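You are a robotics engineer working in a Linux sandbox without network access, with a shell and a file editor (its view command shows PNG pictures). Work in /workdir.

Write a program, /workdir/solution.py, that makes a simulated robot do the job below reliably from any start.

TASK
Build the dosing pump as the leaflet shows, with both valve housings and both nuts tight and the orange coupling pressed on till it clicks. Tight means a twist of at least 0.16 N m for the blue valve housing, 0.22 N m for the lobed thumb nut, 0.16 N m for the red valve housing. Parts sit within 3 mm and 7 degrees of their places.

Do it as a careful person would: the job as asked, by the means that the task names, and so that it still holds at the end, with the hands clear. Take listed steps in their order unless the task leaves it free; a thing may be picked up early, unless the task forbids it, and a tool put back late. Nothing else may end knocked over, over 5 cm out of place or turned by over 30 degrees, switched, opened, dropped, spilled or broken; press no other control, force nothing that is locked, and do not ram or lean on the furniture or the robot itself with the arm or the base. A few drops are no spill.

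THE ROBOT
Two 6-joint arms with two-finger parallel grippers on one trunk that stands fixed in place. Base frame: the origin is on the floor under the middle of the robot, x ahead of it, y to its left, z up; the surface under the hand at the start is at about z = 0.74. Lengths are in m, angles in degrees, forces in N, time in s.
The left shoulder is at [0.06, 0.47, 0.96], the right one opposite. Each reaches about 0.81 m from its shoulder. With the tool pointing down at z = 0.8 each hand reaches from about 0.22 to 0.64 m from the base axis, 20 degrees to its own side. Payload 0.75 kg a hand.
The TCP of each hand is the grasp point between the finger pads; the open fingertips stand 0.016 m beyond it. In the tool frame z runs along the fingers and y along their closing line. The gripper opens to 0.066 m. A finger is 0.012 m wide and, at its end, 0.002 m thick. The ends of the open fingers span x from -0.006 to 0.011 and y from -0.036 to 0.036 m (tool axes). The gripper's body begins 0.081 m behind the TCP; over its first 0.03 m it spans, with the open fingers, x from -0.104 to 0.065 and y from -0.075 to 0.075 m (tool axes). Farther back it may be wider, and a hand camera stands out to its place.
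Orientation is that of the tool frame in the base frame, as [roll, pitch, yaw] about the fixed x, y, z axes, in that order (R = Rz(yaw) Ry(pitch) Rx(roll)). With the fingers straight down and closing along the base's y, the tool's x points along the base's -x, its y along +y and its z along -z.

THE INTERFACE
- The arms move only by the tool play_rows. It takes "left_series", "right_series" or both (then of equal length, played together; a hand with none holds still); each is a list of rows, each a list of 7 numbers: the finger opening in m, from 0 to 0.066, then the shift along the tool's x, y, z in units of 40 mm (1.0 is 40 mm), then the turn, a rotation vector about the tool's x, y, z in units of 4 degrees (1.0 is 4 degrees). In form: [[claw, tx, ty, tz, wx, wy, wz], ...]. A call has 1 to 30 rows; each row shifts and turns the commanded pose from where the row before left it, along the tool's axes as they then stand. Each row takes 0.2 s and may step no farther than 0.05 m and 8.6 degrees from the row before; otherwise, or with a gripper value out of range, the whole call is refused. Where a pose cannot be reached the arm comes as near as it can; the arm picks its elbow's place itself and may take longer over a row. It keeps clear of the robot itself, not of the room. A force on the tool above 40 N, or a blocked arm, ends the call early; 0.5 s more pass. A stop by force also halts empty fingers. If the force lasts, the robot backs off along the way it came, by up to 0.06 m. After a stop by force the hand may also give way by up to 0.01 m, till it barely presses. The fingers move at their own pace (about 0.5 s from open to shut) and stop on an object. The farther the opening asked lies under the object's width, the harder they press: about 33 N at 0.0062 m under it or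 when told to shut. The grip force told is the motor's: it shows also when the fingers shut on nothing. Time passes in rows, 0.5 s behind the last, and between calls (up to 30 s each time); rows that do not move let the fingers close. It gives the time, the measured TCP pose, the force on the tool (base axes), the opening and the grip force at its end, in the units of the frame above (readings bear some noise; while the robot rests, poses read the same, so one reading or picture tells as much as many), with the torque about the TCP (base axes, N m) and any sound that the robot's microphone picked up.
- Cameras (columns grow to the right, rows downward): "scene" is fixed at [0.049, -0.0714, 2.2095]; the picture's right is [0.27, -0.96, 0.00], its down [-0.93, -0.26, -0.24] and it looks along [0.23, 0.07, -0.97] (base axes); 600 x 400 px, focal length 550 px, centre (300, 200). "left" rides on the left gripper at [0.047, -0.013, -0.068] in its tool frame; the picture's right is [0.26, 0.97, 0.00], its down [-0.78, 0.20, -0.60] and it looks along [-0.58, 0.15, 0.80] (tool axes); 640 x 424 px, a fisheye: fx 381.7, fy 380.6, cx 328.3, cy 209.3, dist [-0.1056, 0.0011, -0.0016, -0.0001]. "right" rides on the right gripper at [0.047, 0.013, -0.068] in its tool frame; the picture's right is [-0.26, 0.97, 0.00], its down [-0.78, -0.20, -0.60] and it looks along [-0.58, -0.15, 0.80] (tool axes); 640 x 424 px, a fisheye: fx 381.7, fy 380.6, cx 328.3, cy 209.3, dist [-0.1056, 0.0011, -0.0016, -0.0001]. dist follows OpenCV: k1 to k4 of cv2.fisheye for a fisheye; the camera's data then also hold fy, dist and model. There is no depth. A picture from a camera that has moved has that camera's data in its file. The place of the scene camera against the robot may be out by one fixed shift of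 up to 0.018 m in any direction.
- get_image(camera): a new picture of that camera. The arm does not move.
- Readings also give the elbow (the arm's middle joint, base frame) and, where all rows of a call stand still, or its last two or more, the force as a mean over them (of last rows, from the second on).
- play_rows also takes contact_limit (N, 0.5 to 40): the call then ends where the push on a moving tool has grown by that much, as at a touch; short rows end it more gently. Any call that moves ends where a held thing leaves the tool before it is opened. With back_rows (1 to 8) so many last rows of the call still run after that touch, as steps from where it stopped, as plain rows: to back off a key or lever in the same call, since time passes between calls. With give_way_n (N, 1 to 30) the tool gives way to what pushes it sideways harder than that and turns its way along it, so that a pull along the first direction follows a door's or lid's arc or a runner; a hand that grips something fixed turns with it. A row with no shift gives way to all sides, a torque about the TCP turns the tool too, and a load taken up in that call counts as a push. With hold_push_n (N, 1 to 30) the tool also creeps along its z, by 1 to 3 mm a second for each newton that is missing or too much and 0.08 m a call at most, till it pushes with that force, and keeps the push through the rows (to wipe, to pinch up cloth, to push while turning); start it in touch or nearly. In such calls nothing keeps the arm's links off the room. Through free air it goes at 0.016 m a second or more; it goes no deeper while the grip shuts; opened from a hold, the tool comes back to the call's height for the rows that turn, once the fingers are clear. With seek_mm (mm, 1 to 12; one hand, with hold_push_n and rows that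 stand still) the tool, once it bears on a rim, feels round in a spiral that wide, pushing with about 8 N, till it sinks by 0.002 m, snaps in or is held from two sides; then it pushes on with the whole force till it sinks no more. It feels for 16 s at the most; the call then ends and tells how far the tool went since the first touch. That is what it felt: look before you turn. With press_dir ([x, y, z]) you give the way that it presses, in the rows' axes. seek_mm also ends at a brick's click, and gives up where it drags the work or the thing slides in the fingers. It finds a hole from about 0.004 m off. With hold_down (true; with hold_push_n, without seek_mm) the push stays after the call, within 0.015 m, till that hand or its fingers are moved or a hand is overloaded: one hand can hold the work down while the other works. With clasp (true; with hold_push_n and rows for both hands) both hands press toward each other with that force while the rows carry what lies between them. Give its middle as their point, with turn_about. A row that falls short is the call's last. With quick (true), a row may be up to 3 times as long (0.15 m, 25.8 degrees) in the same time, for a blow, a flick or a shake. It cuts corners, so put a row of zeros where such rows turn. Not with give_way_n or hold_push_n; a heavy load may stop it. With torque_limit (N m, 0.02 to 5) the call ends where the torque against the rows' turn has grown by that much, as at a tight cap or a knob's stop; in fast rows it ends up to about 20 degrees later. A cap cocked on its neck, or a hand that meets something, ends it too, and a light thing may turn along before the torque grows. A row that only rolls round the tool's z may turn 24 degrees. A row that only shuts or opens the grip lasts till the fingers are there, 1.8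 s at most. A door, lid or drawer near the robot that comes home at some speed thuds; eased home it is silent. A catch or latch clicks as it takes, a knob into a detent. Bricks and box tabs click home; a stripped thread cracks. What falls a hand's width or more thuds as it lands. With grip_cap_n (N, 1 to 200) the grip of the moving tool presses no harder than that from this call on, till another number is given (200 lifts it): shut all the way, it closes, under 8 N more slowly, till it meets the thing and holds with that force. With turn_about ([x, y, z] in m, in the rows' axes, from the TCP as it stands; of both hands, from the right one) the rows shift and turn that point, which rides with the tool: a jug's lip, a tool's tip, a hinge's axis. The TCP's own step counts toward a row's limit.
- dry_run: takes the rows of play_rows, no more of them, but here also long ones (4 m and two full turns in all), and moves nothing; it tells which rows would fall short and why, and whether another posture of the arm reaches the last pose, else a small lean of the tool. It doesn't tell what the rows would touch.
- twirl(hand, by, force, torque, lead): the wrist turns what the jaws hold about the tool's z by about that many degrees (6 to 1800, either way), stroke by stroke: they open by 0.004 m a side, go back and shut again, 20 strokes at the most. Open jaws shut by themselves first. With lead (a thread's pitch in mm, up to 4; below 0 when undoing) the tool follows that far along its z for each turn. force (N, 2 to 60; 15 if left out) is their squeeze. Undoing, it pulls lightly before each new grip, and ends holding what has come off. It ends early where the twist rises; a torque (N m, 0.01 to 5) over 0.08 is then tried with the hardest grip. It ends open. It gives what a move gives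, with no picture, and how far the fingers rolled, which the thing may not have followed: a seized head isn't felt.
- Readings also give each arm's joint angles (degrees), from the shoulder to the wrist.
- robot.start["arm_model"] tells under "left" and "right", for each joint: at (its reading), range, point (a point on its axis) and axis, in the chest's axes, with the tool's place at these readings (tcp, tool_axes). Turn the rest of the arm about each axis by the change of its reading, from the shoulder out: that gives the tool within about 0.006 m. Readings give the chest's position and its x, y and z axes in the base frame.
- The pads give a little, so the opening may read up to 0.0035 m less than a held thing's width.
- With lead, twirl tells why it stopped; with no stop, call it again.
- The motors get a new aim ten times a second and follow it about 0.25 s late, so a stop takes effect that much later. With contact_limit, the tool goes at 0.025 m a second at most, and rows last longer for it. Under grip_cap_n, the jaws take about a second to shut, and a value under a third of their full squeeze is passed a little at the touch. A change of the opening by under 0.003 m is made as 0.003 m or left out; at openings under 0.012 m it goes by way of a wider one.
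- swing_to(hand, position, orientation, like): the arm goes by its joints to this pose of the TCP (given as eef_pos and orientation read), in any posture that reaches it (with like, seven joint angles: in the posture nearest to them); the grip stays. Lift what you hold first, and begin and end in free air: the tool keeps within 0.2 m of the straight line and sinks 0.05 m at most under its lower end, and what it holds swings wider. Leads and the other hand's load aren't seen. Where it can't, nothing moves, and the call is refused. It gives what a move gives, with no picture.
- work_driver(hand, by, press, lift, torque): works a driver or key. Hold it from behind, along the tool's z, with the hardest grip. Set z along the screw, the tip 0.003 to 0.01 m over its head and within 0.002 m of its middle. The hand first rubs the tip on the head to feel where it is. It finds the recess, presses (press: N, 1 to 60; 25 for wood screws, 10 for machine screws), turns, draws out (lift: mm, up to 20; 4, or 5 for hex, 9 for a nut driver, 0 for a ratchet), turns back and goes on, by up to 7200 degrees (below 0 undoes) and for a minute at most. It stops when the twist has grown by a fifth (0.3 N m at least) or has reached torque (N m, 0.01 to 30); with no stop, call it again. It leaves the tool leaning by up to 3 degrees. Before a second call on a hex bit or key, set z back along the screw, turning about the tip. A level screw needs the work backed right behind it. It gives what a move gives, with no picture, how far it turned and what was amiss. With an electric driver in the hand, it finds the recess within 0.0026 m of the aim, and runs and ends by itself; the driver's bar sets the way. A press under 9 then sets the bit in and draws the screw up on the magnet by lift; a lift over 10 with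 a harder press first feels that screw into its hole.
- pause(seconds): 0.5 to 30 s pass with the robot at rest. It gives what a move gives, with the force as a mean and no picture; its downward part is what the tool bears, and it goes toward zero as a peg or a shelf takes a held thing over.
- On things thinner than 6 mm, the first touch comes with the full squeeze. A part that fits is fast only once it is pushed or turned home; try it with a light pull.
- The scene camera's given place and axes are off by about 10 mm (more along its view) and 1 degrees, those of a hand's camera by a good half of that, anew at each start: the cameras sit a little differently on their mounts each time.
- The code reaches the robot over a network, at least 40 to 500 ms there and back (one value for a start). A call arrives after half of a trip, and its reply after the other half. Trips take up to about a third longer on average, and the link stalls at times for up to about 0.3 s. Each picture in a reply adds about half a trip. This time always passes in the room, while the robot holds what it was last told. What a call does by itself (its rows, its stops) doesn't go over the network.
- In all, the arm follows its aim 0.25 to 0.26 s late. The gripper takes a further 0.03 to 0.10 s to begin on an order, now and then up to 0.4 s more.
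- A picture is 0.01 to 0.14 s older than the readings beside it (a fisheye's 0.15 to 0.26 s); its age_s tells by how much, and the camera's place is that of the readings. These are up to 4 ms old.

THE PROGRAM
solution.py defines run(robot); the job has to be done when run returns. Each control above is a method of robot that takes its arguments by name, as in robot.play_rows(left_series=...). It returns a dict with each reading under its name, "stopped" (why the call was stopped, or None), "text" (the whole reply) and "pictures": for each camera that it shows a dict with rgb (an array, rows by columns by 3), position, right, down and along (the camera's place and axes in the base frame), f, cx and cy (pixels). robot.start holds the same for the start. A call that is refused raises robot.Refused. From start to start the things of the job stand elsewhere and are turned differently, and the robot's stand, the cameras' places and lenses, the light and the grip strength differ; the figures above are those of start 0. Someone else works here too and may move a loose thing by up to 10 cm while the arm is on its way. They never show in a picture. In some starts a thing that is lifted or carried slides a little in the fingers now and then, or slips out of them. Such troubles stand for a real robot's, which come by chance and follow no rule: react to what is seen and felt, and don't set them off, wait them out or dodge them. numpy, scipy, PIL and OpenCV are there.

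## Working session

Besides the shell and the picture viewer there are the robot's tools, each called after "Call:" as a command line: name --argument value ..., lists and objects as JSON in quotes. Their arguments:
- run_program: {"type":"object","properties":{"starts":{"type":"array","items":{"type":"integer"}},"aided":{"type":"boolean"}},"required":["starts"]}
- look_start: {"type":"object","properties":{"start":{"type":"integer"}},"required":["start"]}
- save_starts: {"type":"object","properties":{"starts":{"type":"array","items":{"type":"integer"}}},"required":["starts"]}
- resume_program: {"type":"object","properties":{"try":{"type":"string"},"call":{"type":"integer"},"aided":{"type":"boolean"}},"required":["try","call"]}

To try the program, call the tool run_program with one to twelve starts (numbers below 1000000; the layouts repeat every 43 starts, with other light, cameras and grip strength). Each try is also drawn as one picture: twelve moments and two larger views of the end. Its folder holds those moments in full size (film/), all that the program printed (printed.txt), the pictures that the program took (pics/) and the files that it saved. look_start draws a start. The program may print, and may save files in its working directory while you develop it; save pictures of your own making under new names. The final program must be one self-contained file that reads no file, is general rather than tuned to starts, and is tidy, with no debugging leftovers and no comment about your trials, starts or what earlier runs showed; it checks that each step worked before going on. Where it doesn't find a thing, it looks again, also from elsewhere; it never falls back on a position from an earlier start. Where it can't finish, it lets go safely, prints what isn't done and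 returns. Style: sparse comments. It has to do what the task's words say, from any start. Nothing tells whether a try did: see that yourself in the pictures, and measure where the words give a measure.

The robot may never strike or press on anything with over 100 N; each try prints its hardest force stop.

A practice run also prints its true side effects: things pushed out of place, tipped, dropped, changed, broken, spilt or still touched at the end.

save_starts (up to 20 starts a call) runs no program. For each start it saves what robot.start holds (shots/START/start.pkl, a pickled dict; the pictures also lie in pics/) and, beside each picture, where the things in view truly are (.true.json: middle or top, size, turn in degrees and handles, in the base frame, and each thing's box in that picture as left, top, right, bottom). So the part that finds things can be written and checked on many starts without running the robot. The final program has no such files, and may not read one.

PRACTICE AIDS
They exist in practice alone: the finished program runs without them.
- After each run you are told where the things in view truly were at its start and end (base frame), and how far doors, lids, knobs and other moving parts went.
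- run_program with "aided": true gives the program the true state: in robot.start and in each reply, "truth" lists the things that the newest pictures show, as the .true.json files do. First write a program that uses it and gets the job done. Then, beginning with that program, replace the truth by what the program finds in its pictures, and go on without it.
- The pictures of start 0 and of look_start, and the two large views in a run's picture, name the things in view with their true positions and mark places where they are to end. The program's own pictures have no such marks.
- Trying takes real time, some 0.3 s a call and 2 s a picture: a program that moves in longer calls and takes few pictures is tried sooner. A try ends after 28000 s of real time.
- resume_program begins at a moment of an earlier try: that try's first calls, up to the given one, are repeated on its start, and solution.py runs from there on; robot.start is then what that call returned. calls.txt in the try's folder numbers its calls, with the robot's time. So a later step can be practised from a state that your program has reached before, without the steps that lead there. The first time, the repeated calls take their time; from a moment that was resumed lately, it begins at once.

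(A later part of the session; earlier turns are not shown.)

Call:
run_program --starts '[32,33,34,35,36,37,38,39,40,41,42]'

```text
start 32: the program ran to its end; ended at 2005 s after 1368 calls; force stops 0; side effects: none; picture: runs/064_start32/film.png
truly, at the start (base frame, m): valve seat middle [0.505, 0.156, 0.75], turned -50.0 degrees; valve ball middle [0.564, 0.253, 0.748], turned -156.0 degrees; ball cage middle [0.491, 0.351, 0.751], turned -52.0 degrees; brass spacer middle [0.482, -0.38, 0.745], turned -29.0 degrees; valve seat middle [0.415, 0.387, 0.75], turned 19.0 degrees; valve ball middle [0.368, 0.168, 0.748], turned -39.0 degrees; ball cage middle [0.55, -0.004, 0.751], turned -130.0 degrees; brass spacer middle [0.368, -0.5, 0.745], turned 29.0 degrees; barrel seal middle [0.327, 0.081, 0.744], turned -150.0 degrees; pump barrel middle [0.482, 0.237, 0.777], turned -174.0 degrees; pump piston middle [0.594, -0.128, 0.805], turned -60.0 degrees; rod gland middle [0.373, -0.128, 0.757], turned -137.0 degrees; pump yoke middle [0.354, -0.307, 0.745], turned 68.0 degrees; stroke sleeve middle [0.417, -0.475, 0.751], turned -178.0 degrees; blue valve housing middle [0.572, 0.082, 0.765], turned -22.0 degrees; lobed thumb nut middle [0.563, -0.229, 0.752], turned -38.0 degrees
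truly, at the end (base frame, m): brass spacer middle [0.461, -0.156, 0.874], turned 82.0 degrees; barrel seal middle [0.462, -0.108, 0.772], turned -47.0 degrees; pump barrel middle [0.462, -0.108, 0.813], turned 15.0 degrees; pump piston middle [0.462, -0.108, 0.847], turned -49.0 degrees; rod gland middle [0.462, -0.108, 0.859], turned -127.0 degrees; pump yoke middle [0.462, -0.109, 0.863], turned -91.0 degrees; stroke sleeve middle [0.462, -0.108, 0.887], turned 131.0 degrees; blue valve housing middle [0.465, -0.006, 0.794], turned -11.0 degrees; lobed thumb nut middle [0.462, -0.156, 0.891], turned 172.0 degrees; red valve housing middle [0.461, -0.21, 0.803], turned 115.0 degrees; lobed thumb nut middle [0.464, -0.06, 0.89], turned -150.0 degrees; rod coupling middle [0.462, -0.108, 0.914], turned -160.0 degrees
Done: seat.
Done: ball.
Done: cage.
Done: blue housing.
Done: red housing.
Done: seal.
Done: barrel.
Done: piston.
Done: gland.
Done: yoke.
Done: spacer.
Done: nut.
Done: sleeve.
Done: coupling.
The pump is built.

start 33: the program ran to its end; ended at 2208 s after 1246 calls; force stops 0; side effects: none; picture: runs/064_start33/film.png
truly, at the start (base frame, m): valve seat middle [0.462, 0.051, 0.75], turned -179.0 degrees; valve ball middle [0.293, 0.067, 0.748], turned 129.0 degrees; ball cage middle [0.24, 0.243, 0.751], turned 97.0 degrees; brass spacer middle [0.476, -0.477, 0.745], turned -84.0 degrees; valve seat middle [0.307, -0.184, 0.75], turned 54.0 degrees; valve ball middle [0.568, -0.193, 0.748], turned 92.0 degrees; ball cage middle [0.55, -0.073, 0.751], turned 27.0 degrees; brass spacer middle [0.501, -0.343, 0.745], turned -118.0 degrees; barrel seal middle [0.465, 0.271, 0.744], turned -94.0 degrees; pump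 barrel middle [0.358, -0.016, 0.777], turned -90.0 degrees; pump piston middle [0.496, -0.539, 0.805], turned 32.0 degrees; rod gland middle [0.35, -0.512, 0.757], turned 58.0 degrees; pump yoke middle [0.299, -0.404, 0.745], turned 44.0 degrees; stroke sleeve middle [0.299, -0.121, 0.751], turned 165.0 degrees; blue valve housing middle [0.438, 0.206, 0.765], turned -12.0 degrees; lobed thumb nut middle [0.256, -0.291, 0.752], turned 142.0 degrees
truly, at the end (base frame, m): brass spacer middle [0.427, -0.103, 0.873], turned -16.0 degrees; brass spacer middle [0.426, -0.199, 0.874], turned -105.0 degrees; barrel seal middle [0.426, -0.151, 0.772], turned 132.0 degrees; pump barrel middle [0.427, -0.151, 0.813], turned -17.0 degrees; pump piston middle [0.427, -0.15, 0.847], turned 93.0 degrees; rod gland middle [0.427, -0.15, 0.859], turned 128.0 degrees; pump yoke middle [0.427, -0.151, 0.863], turned -91.0 degrees; stroke sleeve middle [0.427, -0.151, 0.887], turned 153.0 degrees; blue valve housing middle [0.427, -0.049, 0.794], turned -36.0 degrees; lobed thumb nut middle [0.427, -0.103, 0.89], turned 70.0 degrees; red valve housing middle [0.426, -0.253, 0.803], turned 119.0 degrees; lobed thumb nut middle [0.426, -0.199, 0.891], turned 117.0 degrees; rod coupling middle [0.426, -0.15, 0.915], turned 56.0 degrees
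Done: seat.
Done: ball.
Trouble: the cage is no longer there.
Done: cage.
Done: blue housing.
Done: red housing.
Done: seal.
Done: barrel.
Done: piston.
Done: gland.
Done: yoke.
Done: spacer.
Done: nut.
Done: sleeve.
Done: coupling.
The pump is built.

start 34: the program ran to its end; ended at 773 s after 445 calls; force stops 0; side effects: none; picture: runs/064_start34/film.png
truly, at the start (base frame, m): valve seat middle [0.442, 0.189, 0.75], turned 65.0 degrees; valve ball middle [0.551, 0.133, 0.748], turned 59.0 degrees; ball cage middle [0.638, -0.121, 0.751], turned -136.0 degrees; brass spacer middle [0.575, -0.053, 0.745], turned 152.0 degrees; valve seat middle [0.478, 0.261, 0.75], turned -116.0 degrees; valve ball middle [0.463, -0.312, 0.748], turned -76.0 degrees; ball cage middle [0.339, -0.1, 0.751], turned -176.0 degrees; brass spacer middle [0.519, -0.464, 0.745], turned 102.0 degrees; barrel seal middle [0.319, 0.33, 0.744], turned 59.0 degrees; pump barrel middle [0.367, 0.123, 0.777], turned -110.0 degrees; pump piston middle [0.386, -0.4, 0.805], turned -87.0 degrees; rod gland middle [0.627, -0.357, 0.757], turned -159.0 degrees; pump yoke middle [0.409, -0.528, 0.745], turned -100.0 degrees; stroke sleeve middle [0.563, -0.573, 0.751], turned 77.0 degrees; blue valve housing middle [0.402, -0.042, 0.765], turned 90.0 degrees; lobed thumb nut middle [0.583, -0.458, 0.752], turned -128.0 degrees
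truly, at the end (base frame, m): valve seat middle [0.48, -0.252, 0.783], turned 49.0 degrees; ball cage middle [0.48, -0.047, 0.801], turned -158.0 degrees; brass spacer middle [0.482, -0.4, 0.745], turned 178.0 degrees; valve ball middle [0.48, -0.252, 0.796], turned -84.0 degrees; ball cage middle [0.48, -0.252, 0.801], turned 145.0 degrees; brass spacer middle [0.519, -0.464, 0.745], turned 102.0 degrees; barrel seal middle [0.319, 0.33, 0.744], turned 59.0 degrees; pump barrel middle [0.367, 0.123, 0.777], turned -110.0 degrees; pump piston middle [0.386, -0.4, 0.805], turned -87.0 degrees; rod gland middle [0.627, -0.357, 0.757], turned -159.0 degrees; pump yoke middle [0.409, -0.528, 0.745], turned -100.0 degrees; stroke sleeve middle [0.563, -0.573, 0.751], turned 77.0 degrees; blue valve housing middle [0.364, 0.001, 0.761], turned -1.0 degrees; lobed thumb nut middle [0.583, -0.458, 0.752], turned -128.0 degrees; red valve housing middle [0.288, -0.024, 0.761], turned -153.0 degrees; lobed thumb nut middle [0.313, -0.437, 0.752], turned 179.0 degrees
Trouble: the seat is no longer there.
Done: seat.
Done: ball.
Done: cage.
Trouble: the arm was stopped on its way.
Trouble: the arm was stopped on its way.
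Trouble: no way to bring the blue housing to its place.
Trouble: no way to bring the blue housing to its place.
Trouble: no way to bring the blue housing to its place.
Trouble: no way to bring the blue housing to its place.
Trouble: no way to bring the blue housing to its place.
Stopped: no way to bring the blue housing to its place. Not done: blue housing, red housing, seal, barrel, piston, gland, yoke, spacer, nut, sleeve, coupling

start 35: the program ran to its end; ended at 2031 s after 1257 calls; force stops 1, the hardest at 40 N; side effects: none; picture: runs/064_start35/film.png
truly, at the start (base frame, m): valve seat middle [0.475, 0.201, 0.75], turned -151.0 degrees; valve ball middle [0.425, 0.191, 0.748], turned 60.0 degrees; ball cage middle [0.491, 0.087, 0.751], turned 4.0 degrees; brass spacer middle [0.306, -0.173, 0.745], turned -65.0 degrees; valve seat middle [0.472, -0.082, 0.75], turned -153.0 degrees; valve ball middle [0.46, -0.042, 0.748], turned -174.0 degrees; ball cage middle [0.214, 0.02, 0.751], turned -44.0 degrees; brass spacer middle [0.218, -0.112, 0.745], turned -42.0 degrees; barrel seal middle [0.571, 0.069, 0.744], turned -110.0 degrees; pump barrel middle [0.253, 0.298, 0.777], turned -38.0 degrees; pump piston middle [0.526, -0.276, 0.805], turned 3.0 degrees; rod gland middle [0.229, -0.203, 0.757], turned 109.0 degrees; pump yoke middle [0.303, -0.314, 0.745], turned -89.0 degrees; stroke sleeve middle [0.526, -0.145, 0.751], turned 110.0 degrees; blue valve housing middle [0.249, 0.189, 0.765], turned 139.0 degrees; lobed thumb nut middle [0.399, -0.464, 0.752], turned 101.0 degrees
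truly, at the end (base frame, m): brass spacer middle [0.376, -0.148, 0.874], turned 5.0 degrees; brass spacer middle [0.378, -0.052, 0.873], turned 43.0 degrees; barrel seal middle [0.377, -0.101, 0.772], turned -47.0 degrees; pump barrel middle [0.377, -0.1, 0.813], turned 20.0 degrees; pump piston middle [0.377, -0.1, 0.848], turned 19.0 degrees; rod gland middle [0.377, -0.1, 0.859], turned 18.0 degrees; pump yoke middle [0.377, -0.101, 0.863], turned -91.0 degrees; stroke sleeve middle [0.377, -0.1, 0.887], turned 134.0 degrees; blue valve housing middle [0.379, 0.001, 0.794], turned -90.0 degrees; lobed thumb nut middle [0.376, -0.148, 0.892], turned 38.0 degrees; red valve housing middle [0.375, -0.203, 0.803], turned 33.0 degrees; lobed thumb nut middle [0.378, -0.052, 0.89], turned 112.0 degrees; rod coupling middle [0.377, -0.1, 0.914], turned 167.0 degrees
Done: seat.
Done: ball.
Trouble: the cage is no longer there.
Done: cage.
Done: blue housing.
Done: red housing.
Done: seal.
Done: barrel.
Done: piston.
Done: gland.
Done: yoke.
Done: spacer.
Done: nut.
Done: sleeve.
Done: coupling.
The pump is built.

start 36: the program ran to its end; ended at 2420 s after 1326 calls; force stops 1, the hardest at 40 N; side effects: none; picture: runs/064_start36/film.png
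truly, at the start (base frame, m): valve seat middle [0.225, 0.186, 0.75], turned 137.0 degrees; valve ball middle [0.509, 0.053, 0.748], turned 141.0 degrees; ball cage middle [0.299, 0.448, 0.751], turned 98.0 degrees; brass spacer middle [0.276, -0.027, 0.745], turned -110.0 degrees; valve seat middle [0.51, 0.473, 0.75], turned 170.0 degrees; valve ball middle [0.617, 0.416, 0.748], turned -68.0 degrees; ball cage middle [0.302, -0.088, 0.751], turned 129.0 degrees; brass spacer middle [0.304, 0.032, 0.745], turned -61.0 degrees; barrel seal middle [0.484, 0.136, 0.744], turned 136.0 degrees; pump barrel middle [0.229, 0.493, 0.777], turned 159.0 degrees; pump piston middle [0.235, 0.082, 0.805], turned -173.0 degrees; rod gland middle [0.499, -0.033, 0.757], turned 25.0 degrees; pump yoke middle [0.275, -0.238, 0.745], turned -79.0 degrees; stroke sleeve middle [0.307, -0.398, 0.751], turned 107.0 degrees; blue valve housing middle [0.616, 0.289, 0.765], turned -7.0 degrees; lobed thumb nut middle [0.344, -0.257, 0.752], turned 85.0 degrees
truly, at the end (base frame, m): brass spacer middle [0.377, 0.046, 0.873], turned -135.0 degrees; brass spacer middle [0.374, -0.05, 0.874], turned 29.0 degrees; barrel seal middle [0.376, -0.002, 0.772], turned -97.0 degrees; pump barrel middle [0.376, -0.002, 0.813], turned -118.0 degrees; pump piston middle [0.376, -0.001, 0.847], turned 172.0 degrees; rod gland middle [0.375, -0.001, 0.859], turned -24.0 degrees; pump yoke middle [0.375, -0.001, 0.863], turned 88.0 degrees; blue valve housing middle [0.379, 0.1, 0.794], turned -19.0 degrees; lobed thumb nut middle [0.374, -0.05, 0.891], turned -62.0 degrees; red valve housing middle [0.373, -0.104, 0.803], turned 39.0 degrees; lobed thumb nut middle [0.378, 0.046, 0.89],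 turned -149.0 degrees; rod coupling middle [0.375, -0.002, 0.915], turned 16.0 degrees; ball rest middle [0.345, 0.225, 0.744], turned -90.0 degrees
Done: seat.
Done: ball.
Done: cage.
Done: blue housing.
Done: red housing.
Done: seal.
Done: barrel.
Done: piston.
Done: gland.
Done: yoke.
Done: spacer.
Done: nut.
Done: sleeve.
Done: coupling.
The pump is built.

start 37: the program ran to its end; ended at 1933 s after 1373 calls; force stops 0; side effects: none; picture: runs/064_start37/film.png
truly, at the start (base frame, m): valve seat middle [0.315, 0.064, 0.75], turned 62.0 degrees; valve ball middle [0.509, 0.254, 0.748], turned -91.0 degrees; ball cage middle [0.28, 0.117, 0.751], turned 112.0 degrees; brass spacer middle [0.399, -0.472, 0.745], turned -139.0 degrees; valve seat middle [0.628, -0.091, 0.75], turned -30.0 degrees; valve ball middle [0.517, -0.074, 0.748], turned -123.0 degrees; ball cage middle [0.244, 0.302, 0.751], turned 21.0 degrees; brass spacer middle [0.328, -0.138, 0.745], turned 135.0 degrees; barrel seal middle [0.366, 0.283, 0.744], turned 12.0 degrees; pump barrel middle [0.321, 0.357, 0.777], turned 10.0 degrees; pump piston middle [0.567, -0.255, 0.805], turned -136.0 degrees; rod gland middle [0.487, -0.276, 0.757], turned 161.0 degrees; pump yoke middle [0.379, -0.391, 0.745], turned 4.0 degrees; stroke sleeve middle [0.273, -0.087, 0.751], turned 165.0 degrees; blue valve housing middle [0.602, 0.134, 0.765], turned 95.0 degrees; lobed thumb nut middle [0.582, -0.348, 0.752], turned -138.0 degrees
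truly, at the end (base frame, m): brass spacer middle [0.429, -0.003, 0.873], turned 111.0 degrees; barrel seal middle [0.428, -0.051, 0.772], turned -73.0 degrees; pump barrel middle [0.428, -0.051, 0.813], turned -149.0 degrees; pump piston middle [0.428, -0.051, 0.847], turned -123.0 degrees; rod gland middle [0.428, -0.051, 0.859], turned -167.0 degrees; pump yoke middle [0.428, -0.051, 0.863], turned 88.0 degrees; stroke sleeve middle [0.428, -0.051, 0.887], turned -173.0 degrees; blue valve housing middle [0.43, 0.05, 0.794], turned 99.0 degrees; lobed thumb nut middle [0.429, -0.003, 0.89], turned 121.0 degrees; red valve housing middle [0.426, -0.154, 0.803], turned 143.0 degrees; lobed thumb nut middle [0.427, -0.099, 0.892], turned -156.0 degrees; rod coupling middle [0.427, -0.051, 0.915], turned 56.0 degrees
Done: seat.
Done: ball.
Done: cage.
Done: blue housing.
Done: red housing.
Done: seal.
Done: barrel.
Done: piston.
Done: gland.
Trouble: the arm was stopped on its way.
Done: yoke.
Done: spacer.
Done: nut.
Done: sleeve.
Done: coupling.
The pump is built.

start 38: the program ran to its end; ended at 2113 s after 1356 calls; force stops 0; side effects: none; picture: runs/064_start38/film.png
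truly, at the start (base frame, m): valve seat middle [0.51, -0.196, 0.75], turned -2.0 degrees; valve ball middle [0.347, 0.166, 0.748], turned -17.0 degrees; ball cage middle [0.535, -0.077, 0.751], turned -120.0 degrees; brass spacer middle [0.502, -0.124, 0.745], turned 95.0 degrees; valve seat middle [0.28, -0.021, 0.75], turned 132.0 degrees; valve ball middle [0.591, 0.229, 0.748], turned -54.0 degrees; ball cage middle [0.526, 0.027, 0.751], turned -153.0 degrees; brass spacer middle [0.363, -0.003, 0.745], turned 146.0 degrees; barrel seal middle [0.291, 0.175, 0.744], turned -11.0 degrees; pump barrel middle [0.432, 0.247, 0.777], turned -36.0 degrees; pump piston middle [0.308, -0.516, 0.805], turned -94.0 degrees; rod gland middle [0.426, -0.565, 0.757], turned -175.0 degrees; pump yoke middle [0.324, -0.353, 0.745], turned -76.0 degrees; stroke sleeve middle [0.579, -0.32, 0.751], turned -100.0 degrees; blue valve housing middle [0.578, 0.334, 0.765], turned -157.0 degrees; lobed thumb nut middle [0.267, -0.221, 0.752], turned 136.0 degrees
truly, at the end (base frame, m): brass spacer middle [0.417, -0.053, 0.873], turned -156.0 degrees; barrel seal middle [0.418, -0.101, 0.772], turned -104.0 degrees; pump barrel middle [0.418, -0.101, 0.813], turned 111.0 degrees; pump piston middle [0.418, -0.101, 0.847], turned -25.0 degrees; rod gland middle [0.418, -0.101, 0.859], turned -77.0 degrees; pump yoke middle [0.419, -0.102, 0.863], turned -88.0 degrees; blue valve housing middle [0.415, 0.001, 0.794], turned 180.0 degrees; lobed thumb nut middle [0.421, -0.149, 0.892], turned 1.0 degrees; red valve housing middle [0.422, -0.203, 0.803], turned 87.0 degrees; lobed thumb nut middle [0.417, -0.053, 0.89], turned 49.0 degrees; rod coupling middle [0.418, -0.101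, 0.915], turned 102.0 degrees
Done: seat.
Done: ball.
Done: cage.
Done: blue housing.
Done: red housing.
Done: seal.
Trouble: the barrel has slid in the fingers.
Done: barrel.
Done: piston.
Done: gland.
Done: yoke.
Done: spacer.
Done: nut.
Done: sleeve.
Done: coupling.
The pump is built.

start 39: the program ran to its end; ended at 1956 s after 1248 calls; force stops 0; side effects: none; picture: runs/064_start39/film.png
truly, at the start (base frame, m): valve seat middle [0.471, 0.038, 0.75], turned -163.0 degrees; valve ball middle [0.404, 0.426, 0.748], turned 94.0 degrees; ball cage middle [0.427, 0.29, 0.751], turned -62.0 degrees; brass spacer middle [0.312, 0.065, 0.745], turned 65.0 degrees; valve seat middle [0.249, 0.359, 0.75], turned 164.0 degrees; valve ball middle [0.413, 0.487, 0.748], turned 112.0 degrees; ball cage middle [0.331, 0.416, 0.751], turned -166.0 degrees; brass spacer middle [0.291, -0.246, 0.745], turned -170.0 degrees; barrel seal middle [0.511, 0.151, 0.744], turned 156.0 degrees; pump barrel middle [0.317, 0.484, 0.777], turned -78.0 degrees; pump piston middle [0.53, 0.071, 0.805], turned -111.0 degrees; rod gland middle [0.257, -0.386, 0.757], turned 109.0 degrees; pump yoke middle [0.408, -0.13, 0.745], turned -60.0 degrees; stroke sleeve middle [0.517, -0.112, 0.751], turned 96.0 degrees; blue valve housing middle [0.219, 0.29, 0.765], turned 75.0 degrees; lobed thumb nut middle [0.335, -0.36, 0.752], turned 16.0 degrees
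truly, at the end (base frame, m): brass spacer middle [0.372, 0.052, 0.874], turned 110.0 degrees; barrel seal middle [0.374, 0.099, 0.772], turned 82.0 degrees; pump barrel middle [0.374, 0.099, 0.813], turned -165.0 degrees; rod gland middle [0.374, 0.1, 0.859], turned 58.0 degrees; pump yoke middle [0.374, 0.1, 0.863], turned -92.0 degrees; stroke sleeve middle [0.375, 0.099, 0.887], turned 104.0 degrees; blue valve housing middle [0.378, 0.201, 0.794], turned -153.0 degrees; lobed thumb nut middle [0.373, 0.051, 0.892], turned -178.0 degrees; red valve housing middle [0.371, -0.003, 0.803], turned 82.0 degrees; lobed thumb nut middle [0.376, 0.147, 0.89], turned 176.0 degrees; rod coupling middle [0.375, 0.099, 0.914], turned 5.0 degrees; ball rest middle [0.345, 0.325, 0.744], turned -90.0 degrees
Done: seat.
Done: ball.
Done: cage.
Done: blue housing.
Trouble: the red housing is no longer there.
Done: red housing.
Done: seal.
Done: barrel.
Done: piston.
Done: gland.
Done: yoke.
Done: spacer.
Done: nut.
Done: sleeve.
Done: coupling.
The pump is built.

start 40: the program ran to its end; ended at 2104 s after 1228 calls; force stops 2, the hardest at 47 N; side effects: none; picture: runs/064_start40/film.png
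truly, at the start (base frame, m): valve seat middle [0.329, 0.149, 0.75], turned 13.0 degrees; valve ball middle [0.269, -0.104, 0.748], turned -149.0 degrees; ball cage middle [0.303, -0.042, 0.751], turned -91.0 degrees; brass spacer middle [0.342, 0.027, 0.745], turned 68.0 degrees; valve seat middle [0.238, 0.008, 0.75], turned 102.0 degrees; valve ball middle [0.361, -0.122, 0.748], turned 107.0 degrees; ball cage middle [0.312, 0.249, 0.751], turned -91.0 degrees; brass spacer middle [0.338, 0.067, 0.745], turned -108.0 degrees; barrel seal middle [0.467, 0.245, 0.744], turned -2.0 degrees; pump barrel middle [0.397, 0.361, 0.777], turned -97.0 degrees; pump piston middle [0.515, 0.019, 0.805], turned 111.0 degrees; rod gland middle [0.552, -0.061, 0.757], turned 160.0 degrees; pump yoke middle [0.375, -0.435, 0.745], turned 94.0 degrees; stroke sleeve middle [0.34, -0.205, 0.751], turned 64.0 degrees; blue valve housing middle [0.46, 0.457, 0.765], turned 19.0 degrees; lobed thumb nut middle [0.306, -0.275, 0.752], turned 49.0 degrees
truly, at the end (base frame, m): brass spacer middle [0.424, -0.049, 0.874], turned -156.0 degrees; brass spacer middle [0.427, 0.046, 0.873], turned -88.0 degrees; barrel seal middle [0.426, -0.002, 0.772], turned 166.0 degrees; pump barrel middle [0.426, -0.002, 0.813], turned -171.0 degrees; pump piston middle [0.426, -0.002, 0.847], turned 122.0 degrees; rod gland middle [0.426, -0.002, 0.859], turned -165.0 degrees; pump yoke middle [0.426, -0.002, 0.863], turned 88.0 degrees; stroke sleeve middle [0.426, -0.002, 0.887], turned -22.0 degrees; blue valve housing middle [0.429, 0.1, 0.794], turned 15.0 degrees; lobed thumb nut middle [0.425, -0.05, 0.891], turned -120.0 degrees; red valve housing middle [0.423, -0.104, 0.803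], turned -15.0 degrees; lobed thumb nut middle [0.428, 0.046, 0.89], turned -86.0 degrees; rod coupling middle [0.425, -0.002, 0.915], turned 69.0 degrees; ball rest middle [0.395, 0.225, 0.744], turned -90.0 degrees
Done: seat.
Done: ball.
Done: cage.
Done: blue housing.
Done: red housing.
Done: seal.
Done: barrel.
Done: piston.
Done: gland.
Done: yoke.
Done: spacer.
Done: nut.
Done: sleeve.
Done: coupling.
The pump is built.

start 41: the program ran to its end; ended at 2811 s after 1546 calls; force stops 2, the hardest at 41 N; side effects: none; picture: runs/064_start41/film.png
truly, at the start (base frame, m): valve seat middle [0.493, 0.126, 0.75], turned -96.0 degrees; valve ball middle [0.547, 0.012, 0.748], turned 142.0 degrees; ball cage middle [0.348, 0.105, 0.751], turned 161.0 degrees; brass spacer middle [0.638, -0.348, 0.745], turned -37.0 degrees; valve seat middle [0.305, 0.291, 0.75], turned 106.0 degrees; valve ball middle [0.543, 0.131, 0.748], turned -105.0 degrees; ball cage middle [0.4, 0.047, 0.751], turned 121.0 degrees; brass spacer middle [0.397, -0.081, 0.745], turned -54.0 degrees; barrel seal middle [0.66, 0.338, 0.744], turned 139.0 degrees; pump barrel middle [0.344, 0.197, 0.777], turned -123.0 degrees; pump piston middle [0.6, -0.116, 0.805], turned 13.0 degrees; rod gland middle [0.317, -0.216, 0.757], turned -86.0 degrees; pump yoke middle [0.503, -0.28, 0.745], turned -111.0 degrees; stroke sleeve middle [0.381, -0.13, 0.751], turned 20.0 degrees; blue valve housing middle [0.45, 0.325, 0.765], turned -176.0 degrees; lobed thumb nut middle [0.621, -0.216, 0.752], turned -168.0 degrees
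truly, at the end (base frame, m): brass spacer middle [0.47, -0.008, 0.873], turned -133.0 degrees; barrel seal middle [0.469, -0.057, 0.772], turned -160.0 degrees; pump barrel middle [0.469, -0.056, 0.813], turned -53.0 degrees; pump piston middle [0.469, -0.056, 0.847], turned 22.0 degrees; rod gland middle [0.469, -0.056, 0.859], turned -14.0 degrees; pump yoke middle [0.47, -0.056, 0.863], turned -91.0 degrees; stroke sleeve middle [0.469, -0.056, 0.887], turned 118.0 degrees; blue valve housing middle [0.472, 0.045, 0.794], turned 168.0 degrees; lobed thumb nut middle [0.471, -0.009, 0.89], turned 78.0 degrees; red valve housing middle [0.466, -0.159, 0.803], turned 142.0 degrees; lobed thumb nut middle [0.468, -0.105, 0.892], turned 107.0 degrees; rod coupling middle [0.469, -0.056, 0.914], turned -89.0 degrees
Trouble: the base is not where it was.
Done: seat.
Done: ball.
Done: cage.
Done: blue housing.
Done: red housing.
Done: seal.
Done: barrel.
Done: piston.
Done: gland.
Done: yoke.
Done: spacer.
Done: nut.
Done: sleeve.
Done: coupling.
The pump is built.

start 42: the program ran to its end; ended at 1823 s after 1331 calls; force stops 1, the hardest at 40 N; side effects: none; picture: runs/064_start42/film.png
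truly, at the start (base frame, m): valve seat middle [0.549, -0.268, 0.75], turned 48.0 degrees; valve ball middle [0.336, 0.05, 0.748], turned -83.0 degrees; ball cage middle [0.239, -0.082, 0.751], turned 166.0 degrees; brass spacer middle [0.508, -0.414, 0.745], turned 63.0 degrees; valve seat middle [0.333, 0.255, 0.75], turned 57.0 degrees; valve ball middle [0.494, -0.309, 0.748], turned -18.0 degrees; ball cage middle [0.409, 0.072, 0.751], turned -102.0 degrees; brass spacer middle [0.295, -0.151, 0.745], turned 13.0 degrees; barrel seal middle [0.505, -0.038, 0.744], turned -22.0 degrees; pump barrel middle [0.567, 0.091, 0.777], turned 45.0 degrees; pump piston middle [0.423, -0.613, 0.805], turned -24.0 degrees; rod gland middle [0.273, -0.603, 0.757], turned -59.0 degrees; pump yoke middle [0.308, -0.362, 0.745], turned -173.0 degrees; stroke sleeve middle [0.494, -0.592, 0.751], turned 63.0 degrees; blue valve housing middle [0.267, 0.092, 0.765], turned -5.0 degrees; lobed thumb nut middle [0.303, -0.269, 0.752], turned 146.0 degrees
truly, at the end (base frame, m): brass spacer middle [0.424, -0.298, 0.874], turned -23.0 degrees; barrel seal middle [0.423, -0.251, 0.772], turned 160.0 degrees; pump barrel middle [0.423, -0.25, 0.813], turned 31.0 degrees; pump piston middle [0.423, -0.25, 0.847], turned 25.0 degrees; rod gland middle [0.423, -0.25, 0.859], turned -22.0 degrees; pump yoke middle [0.423, -0.251, 0.863], turned -89.0 degrees; stroke sleeve middle [0.422, -0.25, 0.887], turned 103.0 degrees; blue valve housing middle [0.42, -0.149, 0.794], turned -157.0 degrees; lobed thumb nut middle [0.421, -0.203, 0.89], turned -145.0 degrees; red valve housing middle [0.426, -0.353, 0.803], turned -33.0 degrees; lobed thumb nut middle [0.424, -0.299, 0.891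], turned 88.0 degrees; rod coupling middle [0.423, -0.25, 0.914], turned 178.0 degrees; pump block middle [0.423, -0.251, 0.814], turned -88.0 degrees
Done: seat.
Done: ball.
Done: cage.
Done: blue housing.
Done: red housing.
Done: seal.
Done: barrel.
Done: piston.
Done: gland.
Done: yoke.
Done: spacer.
Done: nut.
Done: sleeve.
Done: coupling.
The pump is built.
```

```bash
cd /workdir; cp solution.py sol_064.py; cp -r src src_064; ls runs/064_start34 runs/064_start34/film; wc -l runs/064_start34/calls.txt; grep -n "left the tool" runs/064_*/calls.txt | cut -c1-200; sed -n 1,3p runs/064_start34/calls.txt | cut -c1-300
```

```text
runs/064_start34:
calls.txt
film
film.png
pics
printed.txt
solution.py

runs/064_start34/film:
00_0s.png
01_29s.png
02_69s.png
03_114s.png
04_141s.png
05_199s.png
06_247s.png
07_345s.png
08_426s.png
09_529s.png
10_729s.png
11_773s.png
445 runs/064_start34/calls.txt
1 3.5 s play_rows
2 7.5 s play_rows
3 10.1 s play_rows
```

View /workdir/runs/064_start34/film.png

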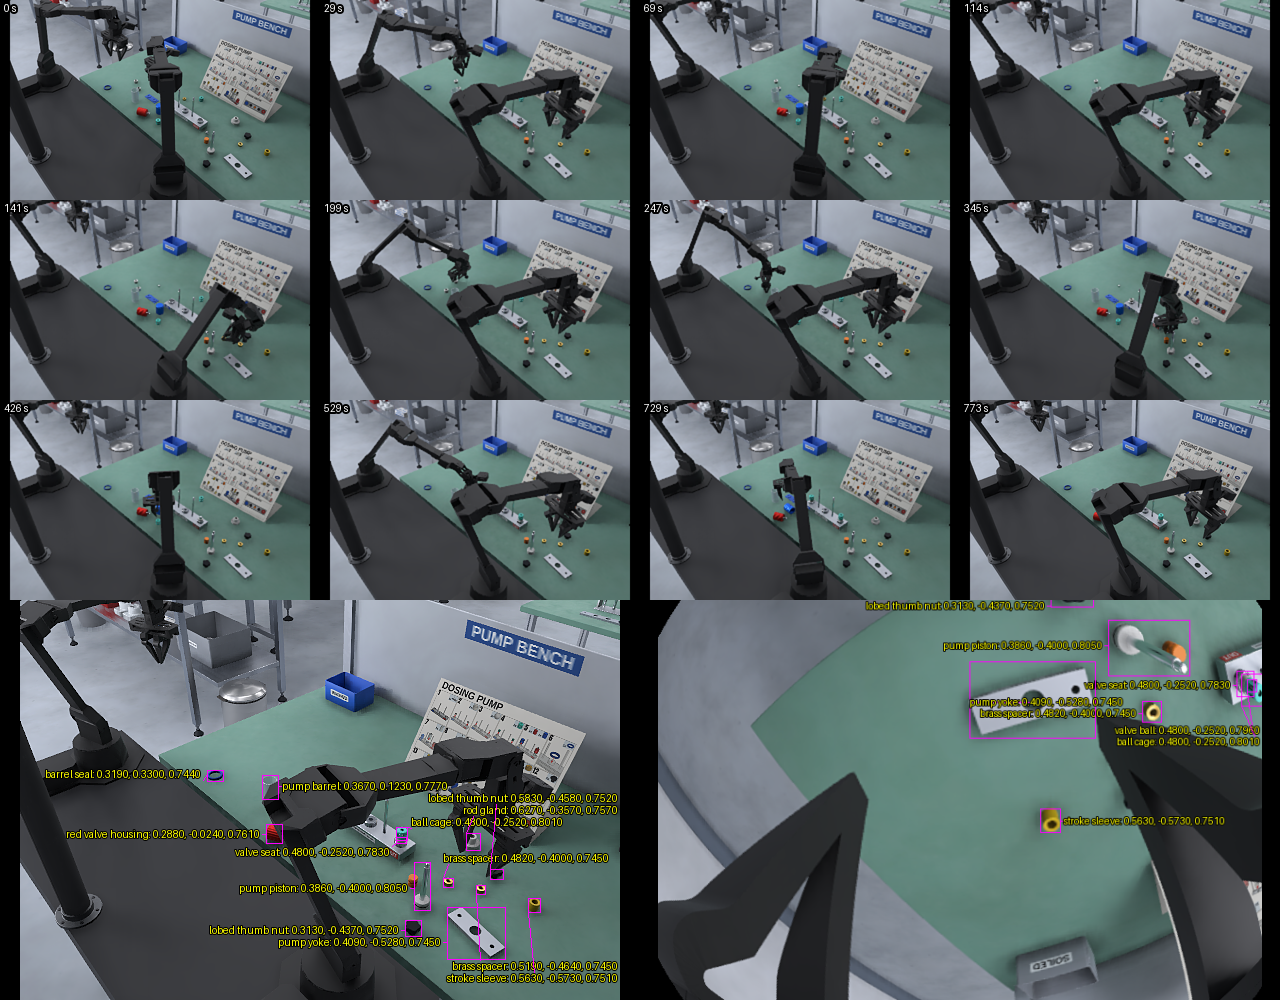

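```bash
cd /workdir; ls runs/064_start34/pics/*.png | sed 's/.*\///' | sort -n | tail -22 | tr '\n' ' '; cat dev/mont.py; python3 dev/mont.py 4 0.55 n $(ls runs/064_start34/pics/*.png | sort -V | tail -20); tail -75 runs/064_start34/calls.txt | awk '{printf "%s:%s:%s ", $1,$2,substr($4,1,3)}'
```

```text
401_right.png 404_right.png 407_right.png 410_right.png 413_right.png 420_left.png 423_left.png 426_left.png 431_right.png 434_right.png 437_right.png 440_right.png 444_right.png 451_left.png 457_left.png 460_left.png 473_right.png 476_right.png 479_right.png 482_right.png 486_right.png 489_right.png import sys,glob
from PIL import Image, ImageDraw
def mont(files,out,cols=3,scale=1.0,rot=False):
    ims=[Image.open(f).convert('RGB') for f in files]
    if rot: ims=[i.rotate(180) for i in ims]
    ims=[i.resize((int(i.width*scale),int(i.height*scale)),Image.LANCZOS) for i in ims]
    w=max(i.width for i in ims);h=max(i.height for i in ims)
    W=Image.new('RGB',(w*cols,h*((len(ims)+cols-1)//cols)))
    for k,(m,f) in enumerate(zip(ims,files)):
        ImageDraw.Draw(m).text((3,3),f.split('/')[-1],fill=(255,255,0))
        W.paste(m,(k%cols*w,k//cols*h))
    W.save(out)
if __name__=='__main__':
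    mont(sys.argv[4:],'/tmp/a.png',int(sys.argv[1]),float(sys.argv[2]),sys.argv[3]=='r')
371:616.5:pla 372:617.1:dry 373:622.1:pla 374:623.6:pla 375:624.4:get 376:625.1:dry 377:626.7:pla 378:627.4:get 379:628.2:dry 380:629.7:pla 381:630.5:get 382:633.7:dry 383:638.9:pla 384:639.4:dry 385:644.1:pla 386:644.9:get 387:645.7:dry 388:648.6:pla 389:649.4:get 390:650.5:dry 391:653.0:pla 392:653.7:get 393:654.5:dry 394:656.0:pla 395:656.9:get 396:657.7:dry 397:659.2:pla 398:659.9:get 399:664.9:dry 400:670.3:pla 401:670.9:dry 402:675.6:pla 403:676.9:pla 404:678.2:pla 405:679.0:get 406:681.1:pla 407:682.2:pla 408:683.3:pla 409:684.3:pla 410:686.2:pla 411:686.9:get 412:689.0:pla 413:690.2:pla 414:690.9:get 415:691.9:dry 416:694.4:pla 417:696.1:pla 418:697.2:pla 419:698.4:pla 420:699.9:pla 421:701.1:pla 422:701.8:dry 423:706.8:pla 424:707.3:dry 425:712.5:pla 426:713.3:get 427:715.1:dry 428:718.7:pla 429:719.4:get 430:720.8:dry 431:724.2:pla 432:725.0:get 433:726.0:dry 434:727.9:pla 435:728.7:get 436:729.6:dry 437:731.1:pla 438:731.8:get 439:732.6:dry 440:734.1:pla 441:734.8:get 442:765.5:dry 443:766.7:pla 444:767.2:dry 445:772.6:pla 
```

View /tmp/a.png

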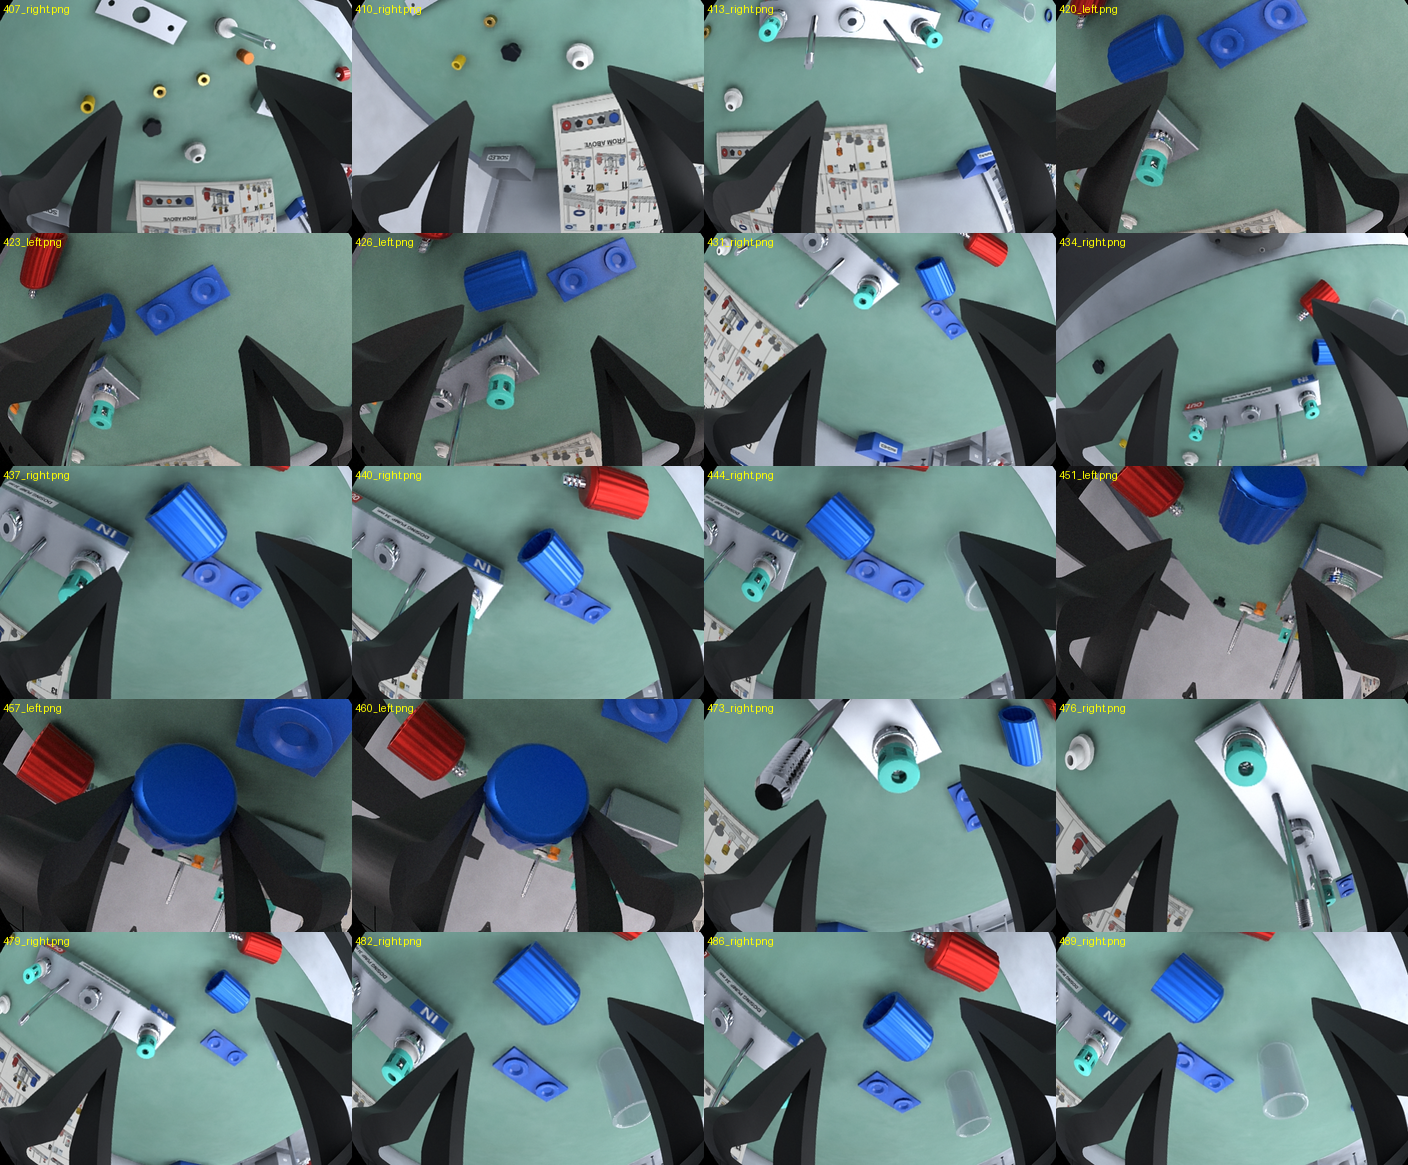

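```bash
cd /workdir/dev; cat t_sv.py; echo -----; cat t_x.py; echo -----; cat fake.py; cat ../runs/064_start34/pics/489_right.json | head -c 900
```

```text
# re-runs the survey's vision on the pictures of earlier runs and compares with the truth
from rp import *
from fake import NAMES as LONG
for name in sys.argv[1:]:
    r=Run(name); job=r.job(0); n0=r.cks[0]['n']; old=[a.error.copy() for a in job.arms]
    for a in job.arms: a.error=np.zeros(18); a.calibrated=False
    views=[r.view(job,n) for n in sorted(r.pic) if n<=n0][:20]
    t0=time.time(); found=calibrate(job.arms,views)
    T={}
    for n in sorted(r.truth):
        if n<=n0:
            for t in r.truth[n] or []: T[(t['name'],round(t['centre'][0],2),round(t['centre'][1],2))]=t
    err=[]
    for b in found:
        c=[b.middle[:2]-np.array(t['centre'][:2])*1000 for t in T.values() if LONG.get(t['name'])==b.kind and b.kind not in('red','nut')]
        if c: err.append(min(c,key=length))
    err=np.array(err); err=err[length(err)<40]
    sup={a.name:np.mean([Sight.of(v,b,2.5,found).support(b.pose) for v in views if v.arm is a for b in found if b.kind in LANDMARKS and Patch(v,b).share>0.9]) for a in job.arms}
    print(name,len(found),'%.0fs'%(time.time()-t0),'n',len(err),'mean',err.mean(0).round(1),'sd',err.std(0).round(1),'sup %.2f %.2f'%tuple(sup.values()),'lowest',[(round(float(b.score),2),b.kind) for b in sorted(found,key=lambda b:b.score)[:2]],'chg %.1f'%max(abs((a.error-o)/ARM_DOUBT).max() for a,o in zip(job.arms,old)),flush=True)
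-----
from rp import *
sol.note=print
def dummy(job):
    def relay(body,move): print('RELAY',body.kind,move.arm.name,round(move.cost,1),body.middle.round(),move.site.pose[:3,3].round()); body.pose=move.site.pose
    def pick(body,move): print('PICK',body.kind,move.arm.name,round(move.cost,1))
    job.relay=relay; job.pick=pick; job.unsure=False
    def haul(arm,handle,shift): print('HAUL',arm.name,handle.kind,shift.round()); return shift*[1,1,0]
    job.haul=haul; job.get_round=lambda *a:None
    def drag_base(shift):
        m=job.grip_on(job.haulers(shift),[Body('boss',job.spot(0,DECK))]); print('DRAG BASE',m.arm.name,shift.round()); job.move_base(shifted(job.base.pose,shift))
    job.drag_base=drag_base
    return job
def play(name,n=0):
    t0=time.time(); print('=====',name); job=dummy(Run(name).job(n))
    while kind:=next((k for k in KINDS if job.todo[k]),None):
        try:
            job.find_strays(); job.clear_ahead(kind); move,y=job.fetch(kind)
        except Trouble as t: print('TROUBLE',t); break
        body=min((b for b in job.loose if b.kind==kind),key=lambda b:Move([move.arm],job.start(b,job.room(b)),move.site).cost)
        body.pose=job.spot(y,RESTS.get(kind,STEPS[kind][1])); job.loose.remove(body); job.fitted.append(body); job.todo[kind].remove(y)
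    print('end %.0f s'%(time.time()-t0),'base off',gap(job.origin,job.base.pose)[:2].round())
for name in sys.argv[1:]: play(name)
-----
import sys,pickle,time; sys.path.insert(0,'/workdir/dev')
from sol import *
np.set_printoptions(precision=2,suppress=True,linewidth=200)
class Fake:
    def __init__(s,start): s.start=start
NAMES={'valve seat':'seat','valve ball':'ball','ball cage':'cage','brass spacer':'spacer','barrel seal':'seal','pump barrel':'barrel','pump piston':'piston','rod gland':'gland','pump yoke':'yoke','stroke sleeve':'sleeve','blue valve housing':'blue','red valve housing':'red','lobed thumb nut':'nut'}
def load(path):
    s,rec=pickle.load(open(path,'rb')); r=Fake(s); arms={n:Arm(r,n) for n in ('left','right')}; views=[]; truth={}
    for n,reply,pic,tr in rec:
        a=arms[n]; a.note(reply)
        if a.mount is None: a.mount=inv(a.read)@camera_frame(pic)
        views.append(View(a,pic))
        for t in tr or []: truth[tuple(t['centre'])]=(NAMES.get(t['name'],t['name']),np.array(t['centre'])*1000,t)
    return list(arms.values()),views,list(truth.values())
def draw(view,bodies,up=1,box=None,hid=False):
    im=view.rgb.copy()
    if hid: im[view.hidden]=im[view.hidden]//2+np.uint8([60,0,60])
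    o=np.zeros(2)
    if box is not None: im=im[box[1]:box[3],box[0]:box[2]]; o=np.array(box[:2])
    im=cv2.resize(im,None,fx=up,fy=up,interpolation=cv2.INTER_CUBIC)
    for b in bodies:
        P,_=b.shape.outline(apply(inv(b.pose),view.eye),3*view.scale(b.middle)); P=apply(b.pose,P); P=P[view.shows(P,[x for x in bodies if x is not b])]
        for u in (view.project(P)-o+0.5)*up-0.5: cv2.circle(im,tuple(np.int32(np.round(u))),1 if up>1 else 0,(255,0,255),-1)
    return im
def save(ims,cols,path='/tmp/a.png',flip=True,scale=1):
    h=max(i.shape[0] for i in ims); w=max(i.shape[1] for i in ims); W=np.zeros((h*((len(ims)+cols-1)//cols),w*cols,3),np.uint8)
    for k,i in enumerate(ims): W[k//cols*h:k//cols*h+i.shape[0],k%cols*w:k%cols*w+i.shape[1]]=i[::-1,::-1] if flip else i
    cv2.imwrite(path,cv2.resize(W,None,fx=scale,fy=scale,interpolation=cv2.INTER_AREA)[...,::-1])
{"position": [0.2915, -0.016, 0.9279], "right": [-0.7075, 0.7046, 0.0531], "down": [0.5805, 0.5367, 0.6123], "along": [0.403, 0.4641, -0.7888], "f": 381.7, "cx": 328.3, "cy": 209.3, "fy": 380.6, "dist": [-0.1056, 0.0011, -0.0016, -0.0001], "model": "fisheye", "age_s": 0.213}
```

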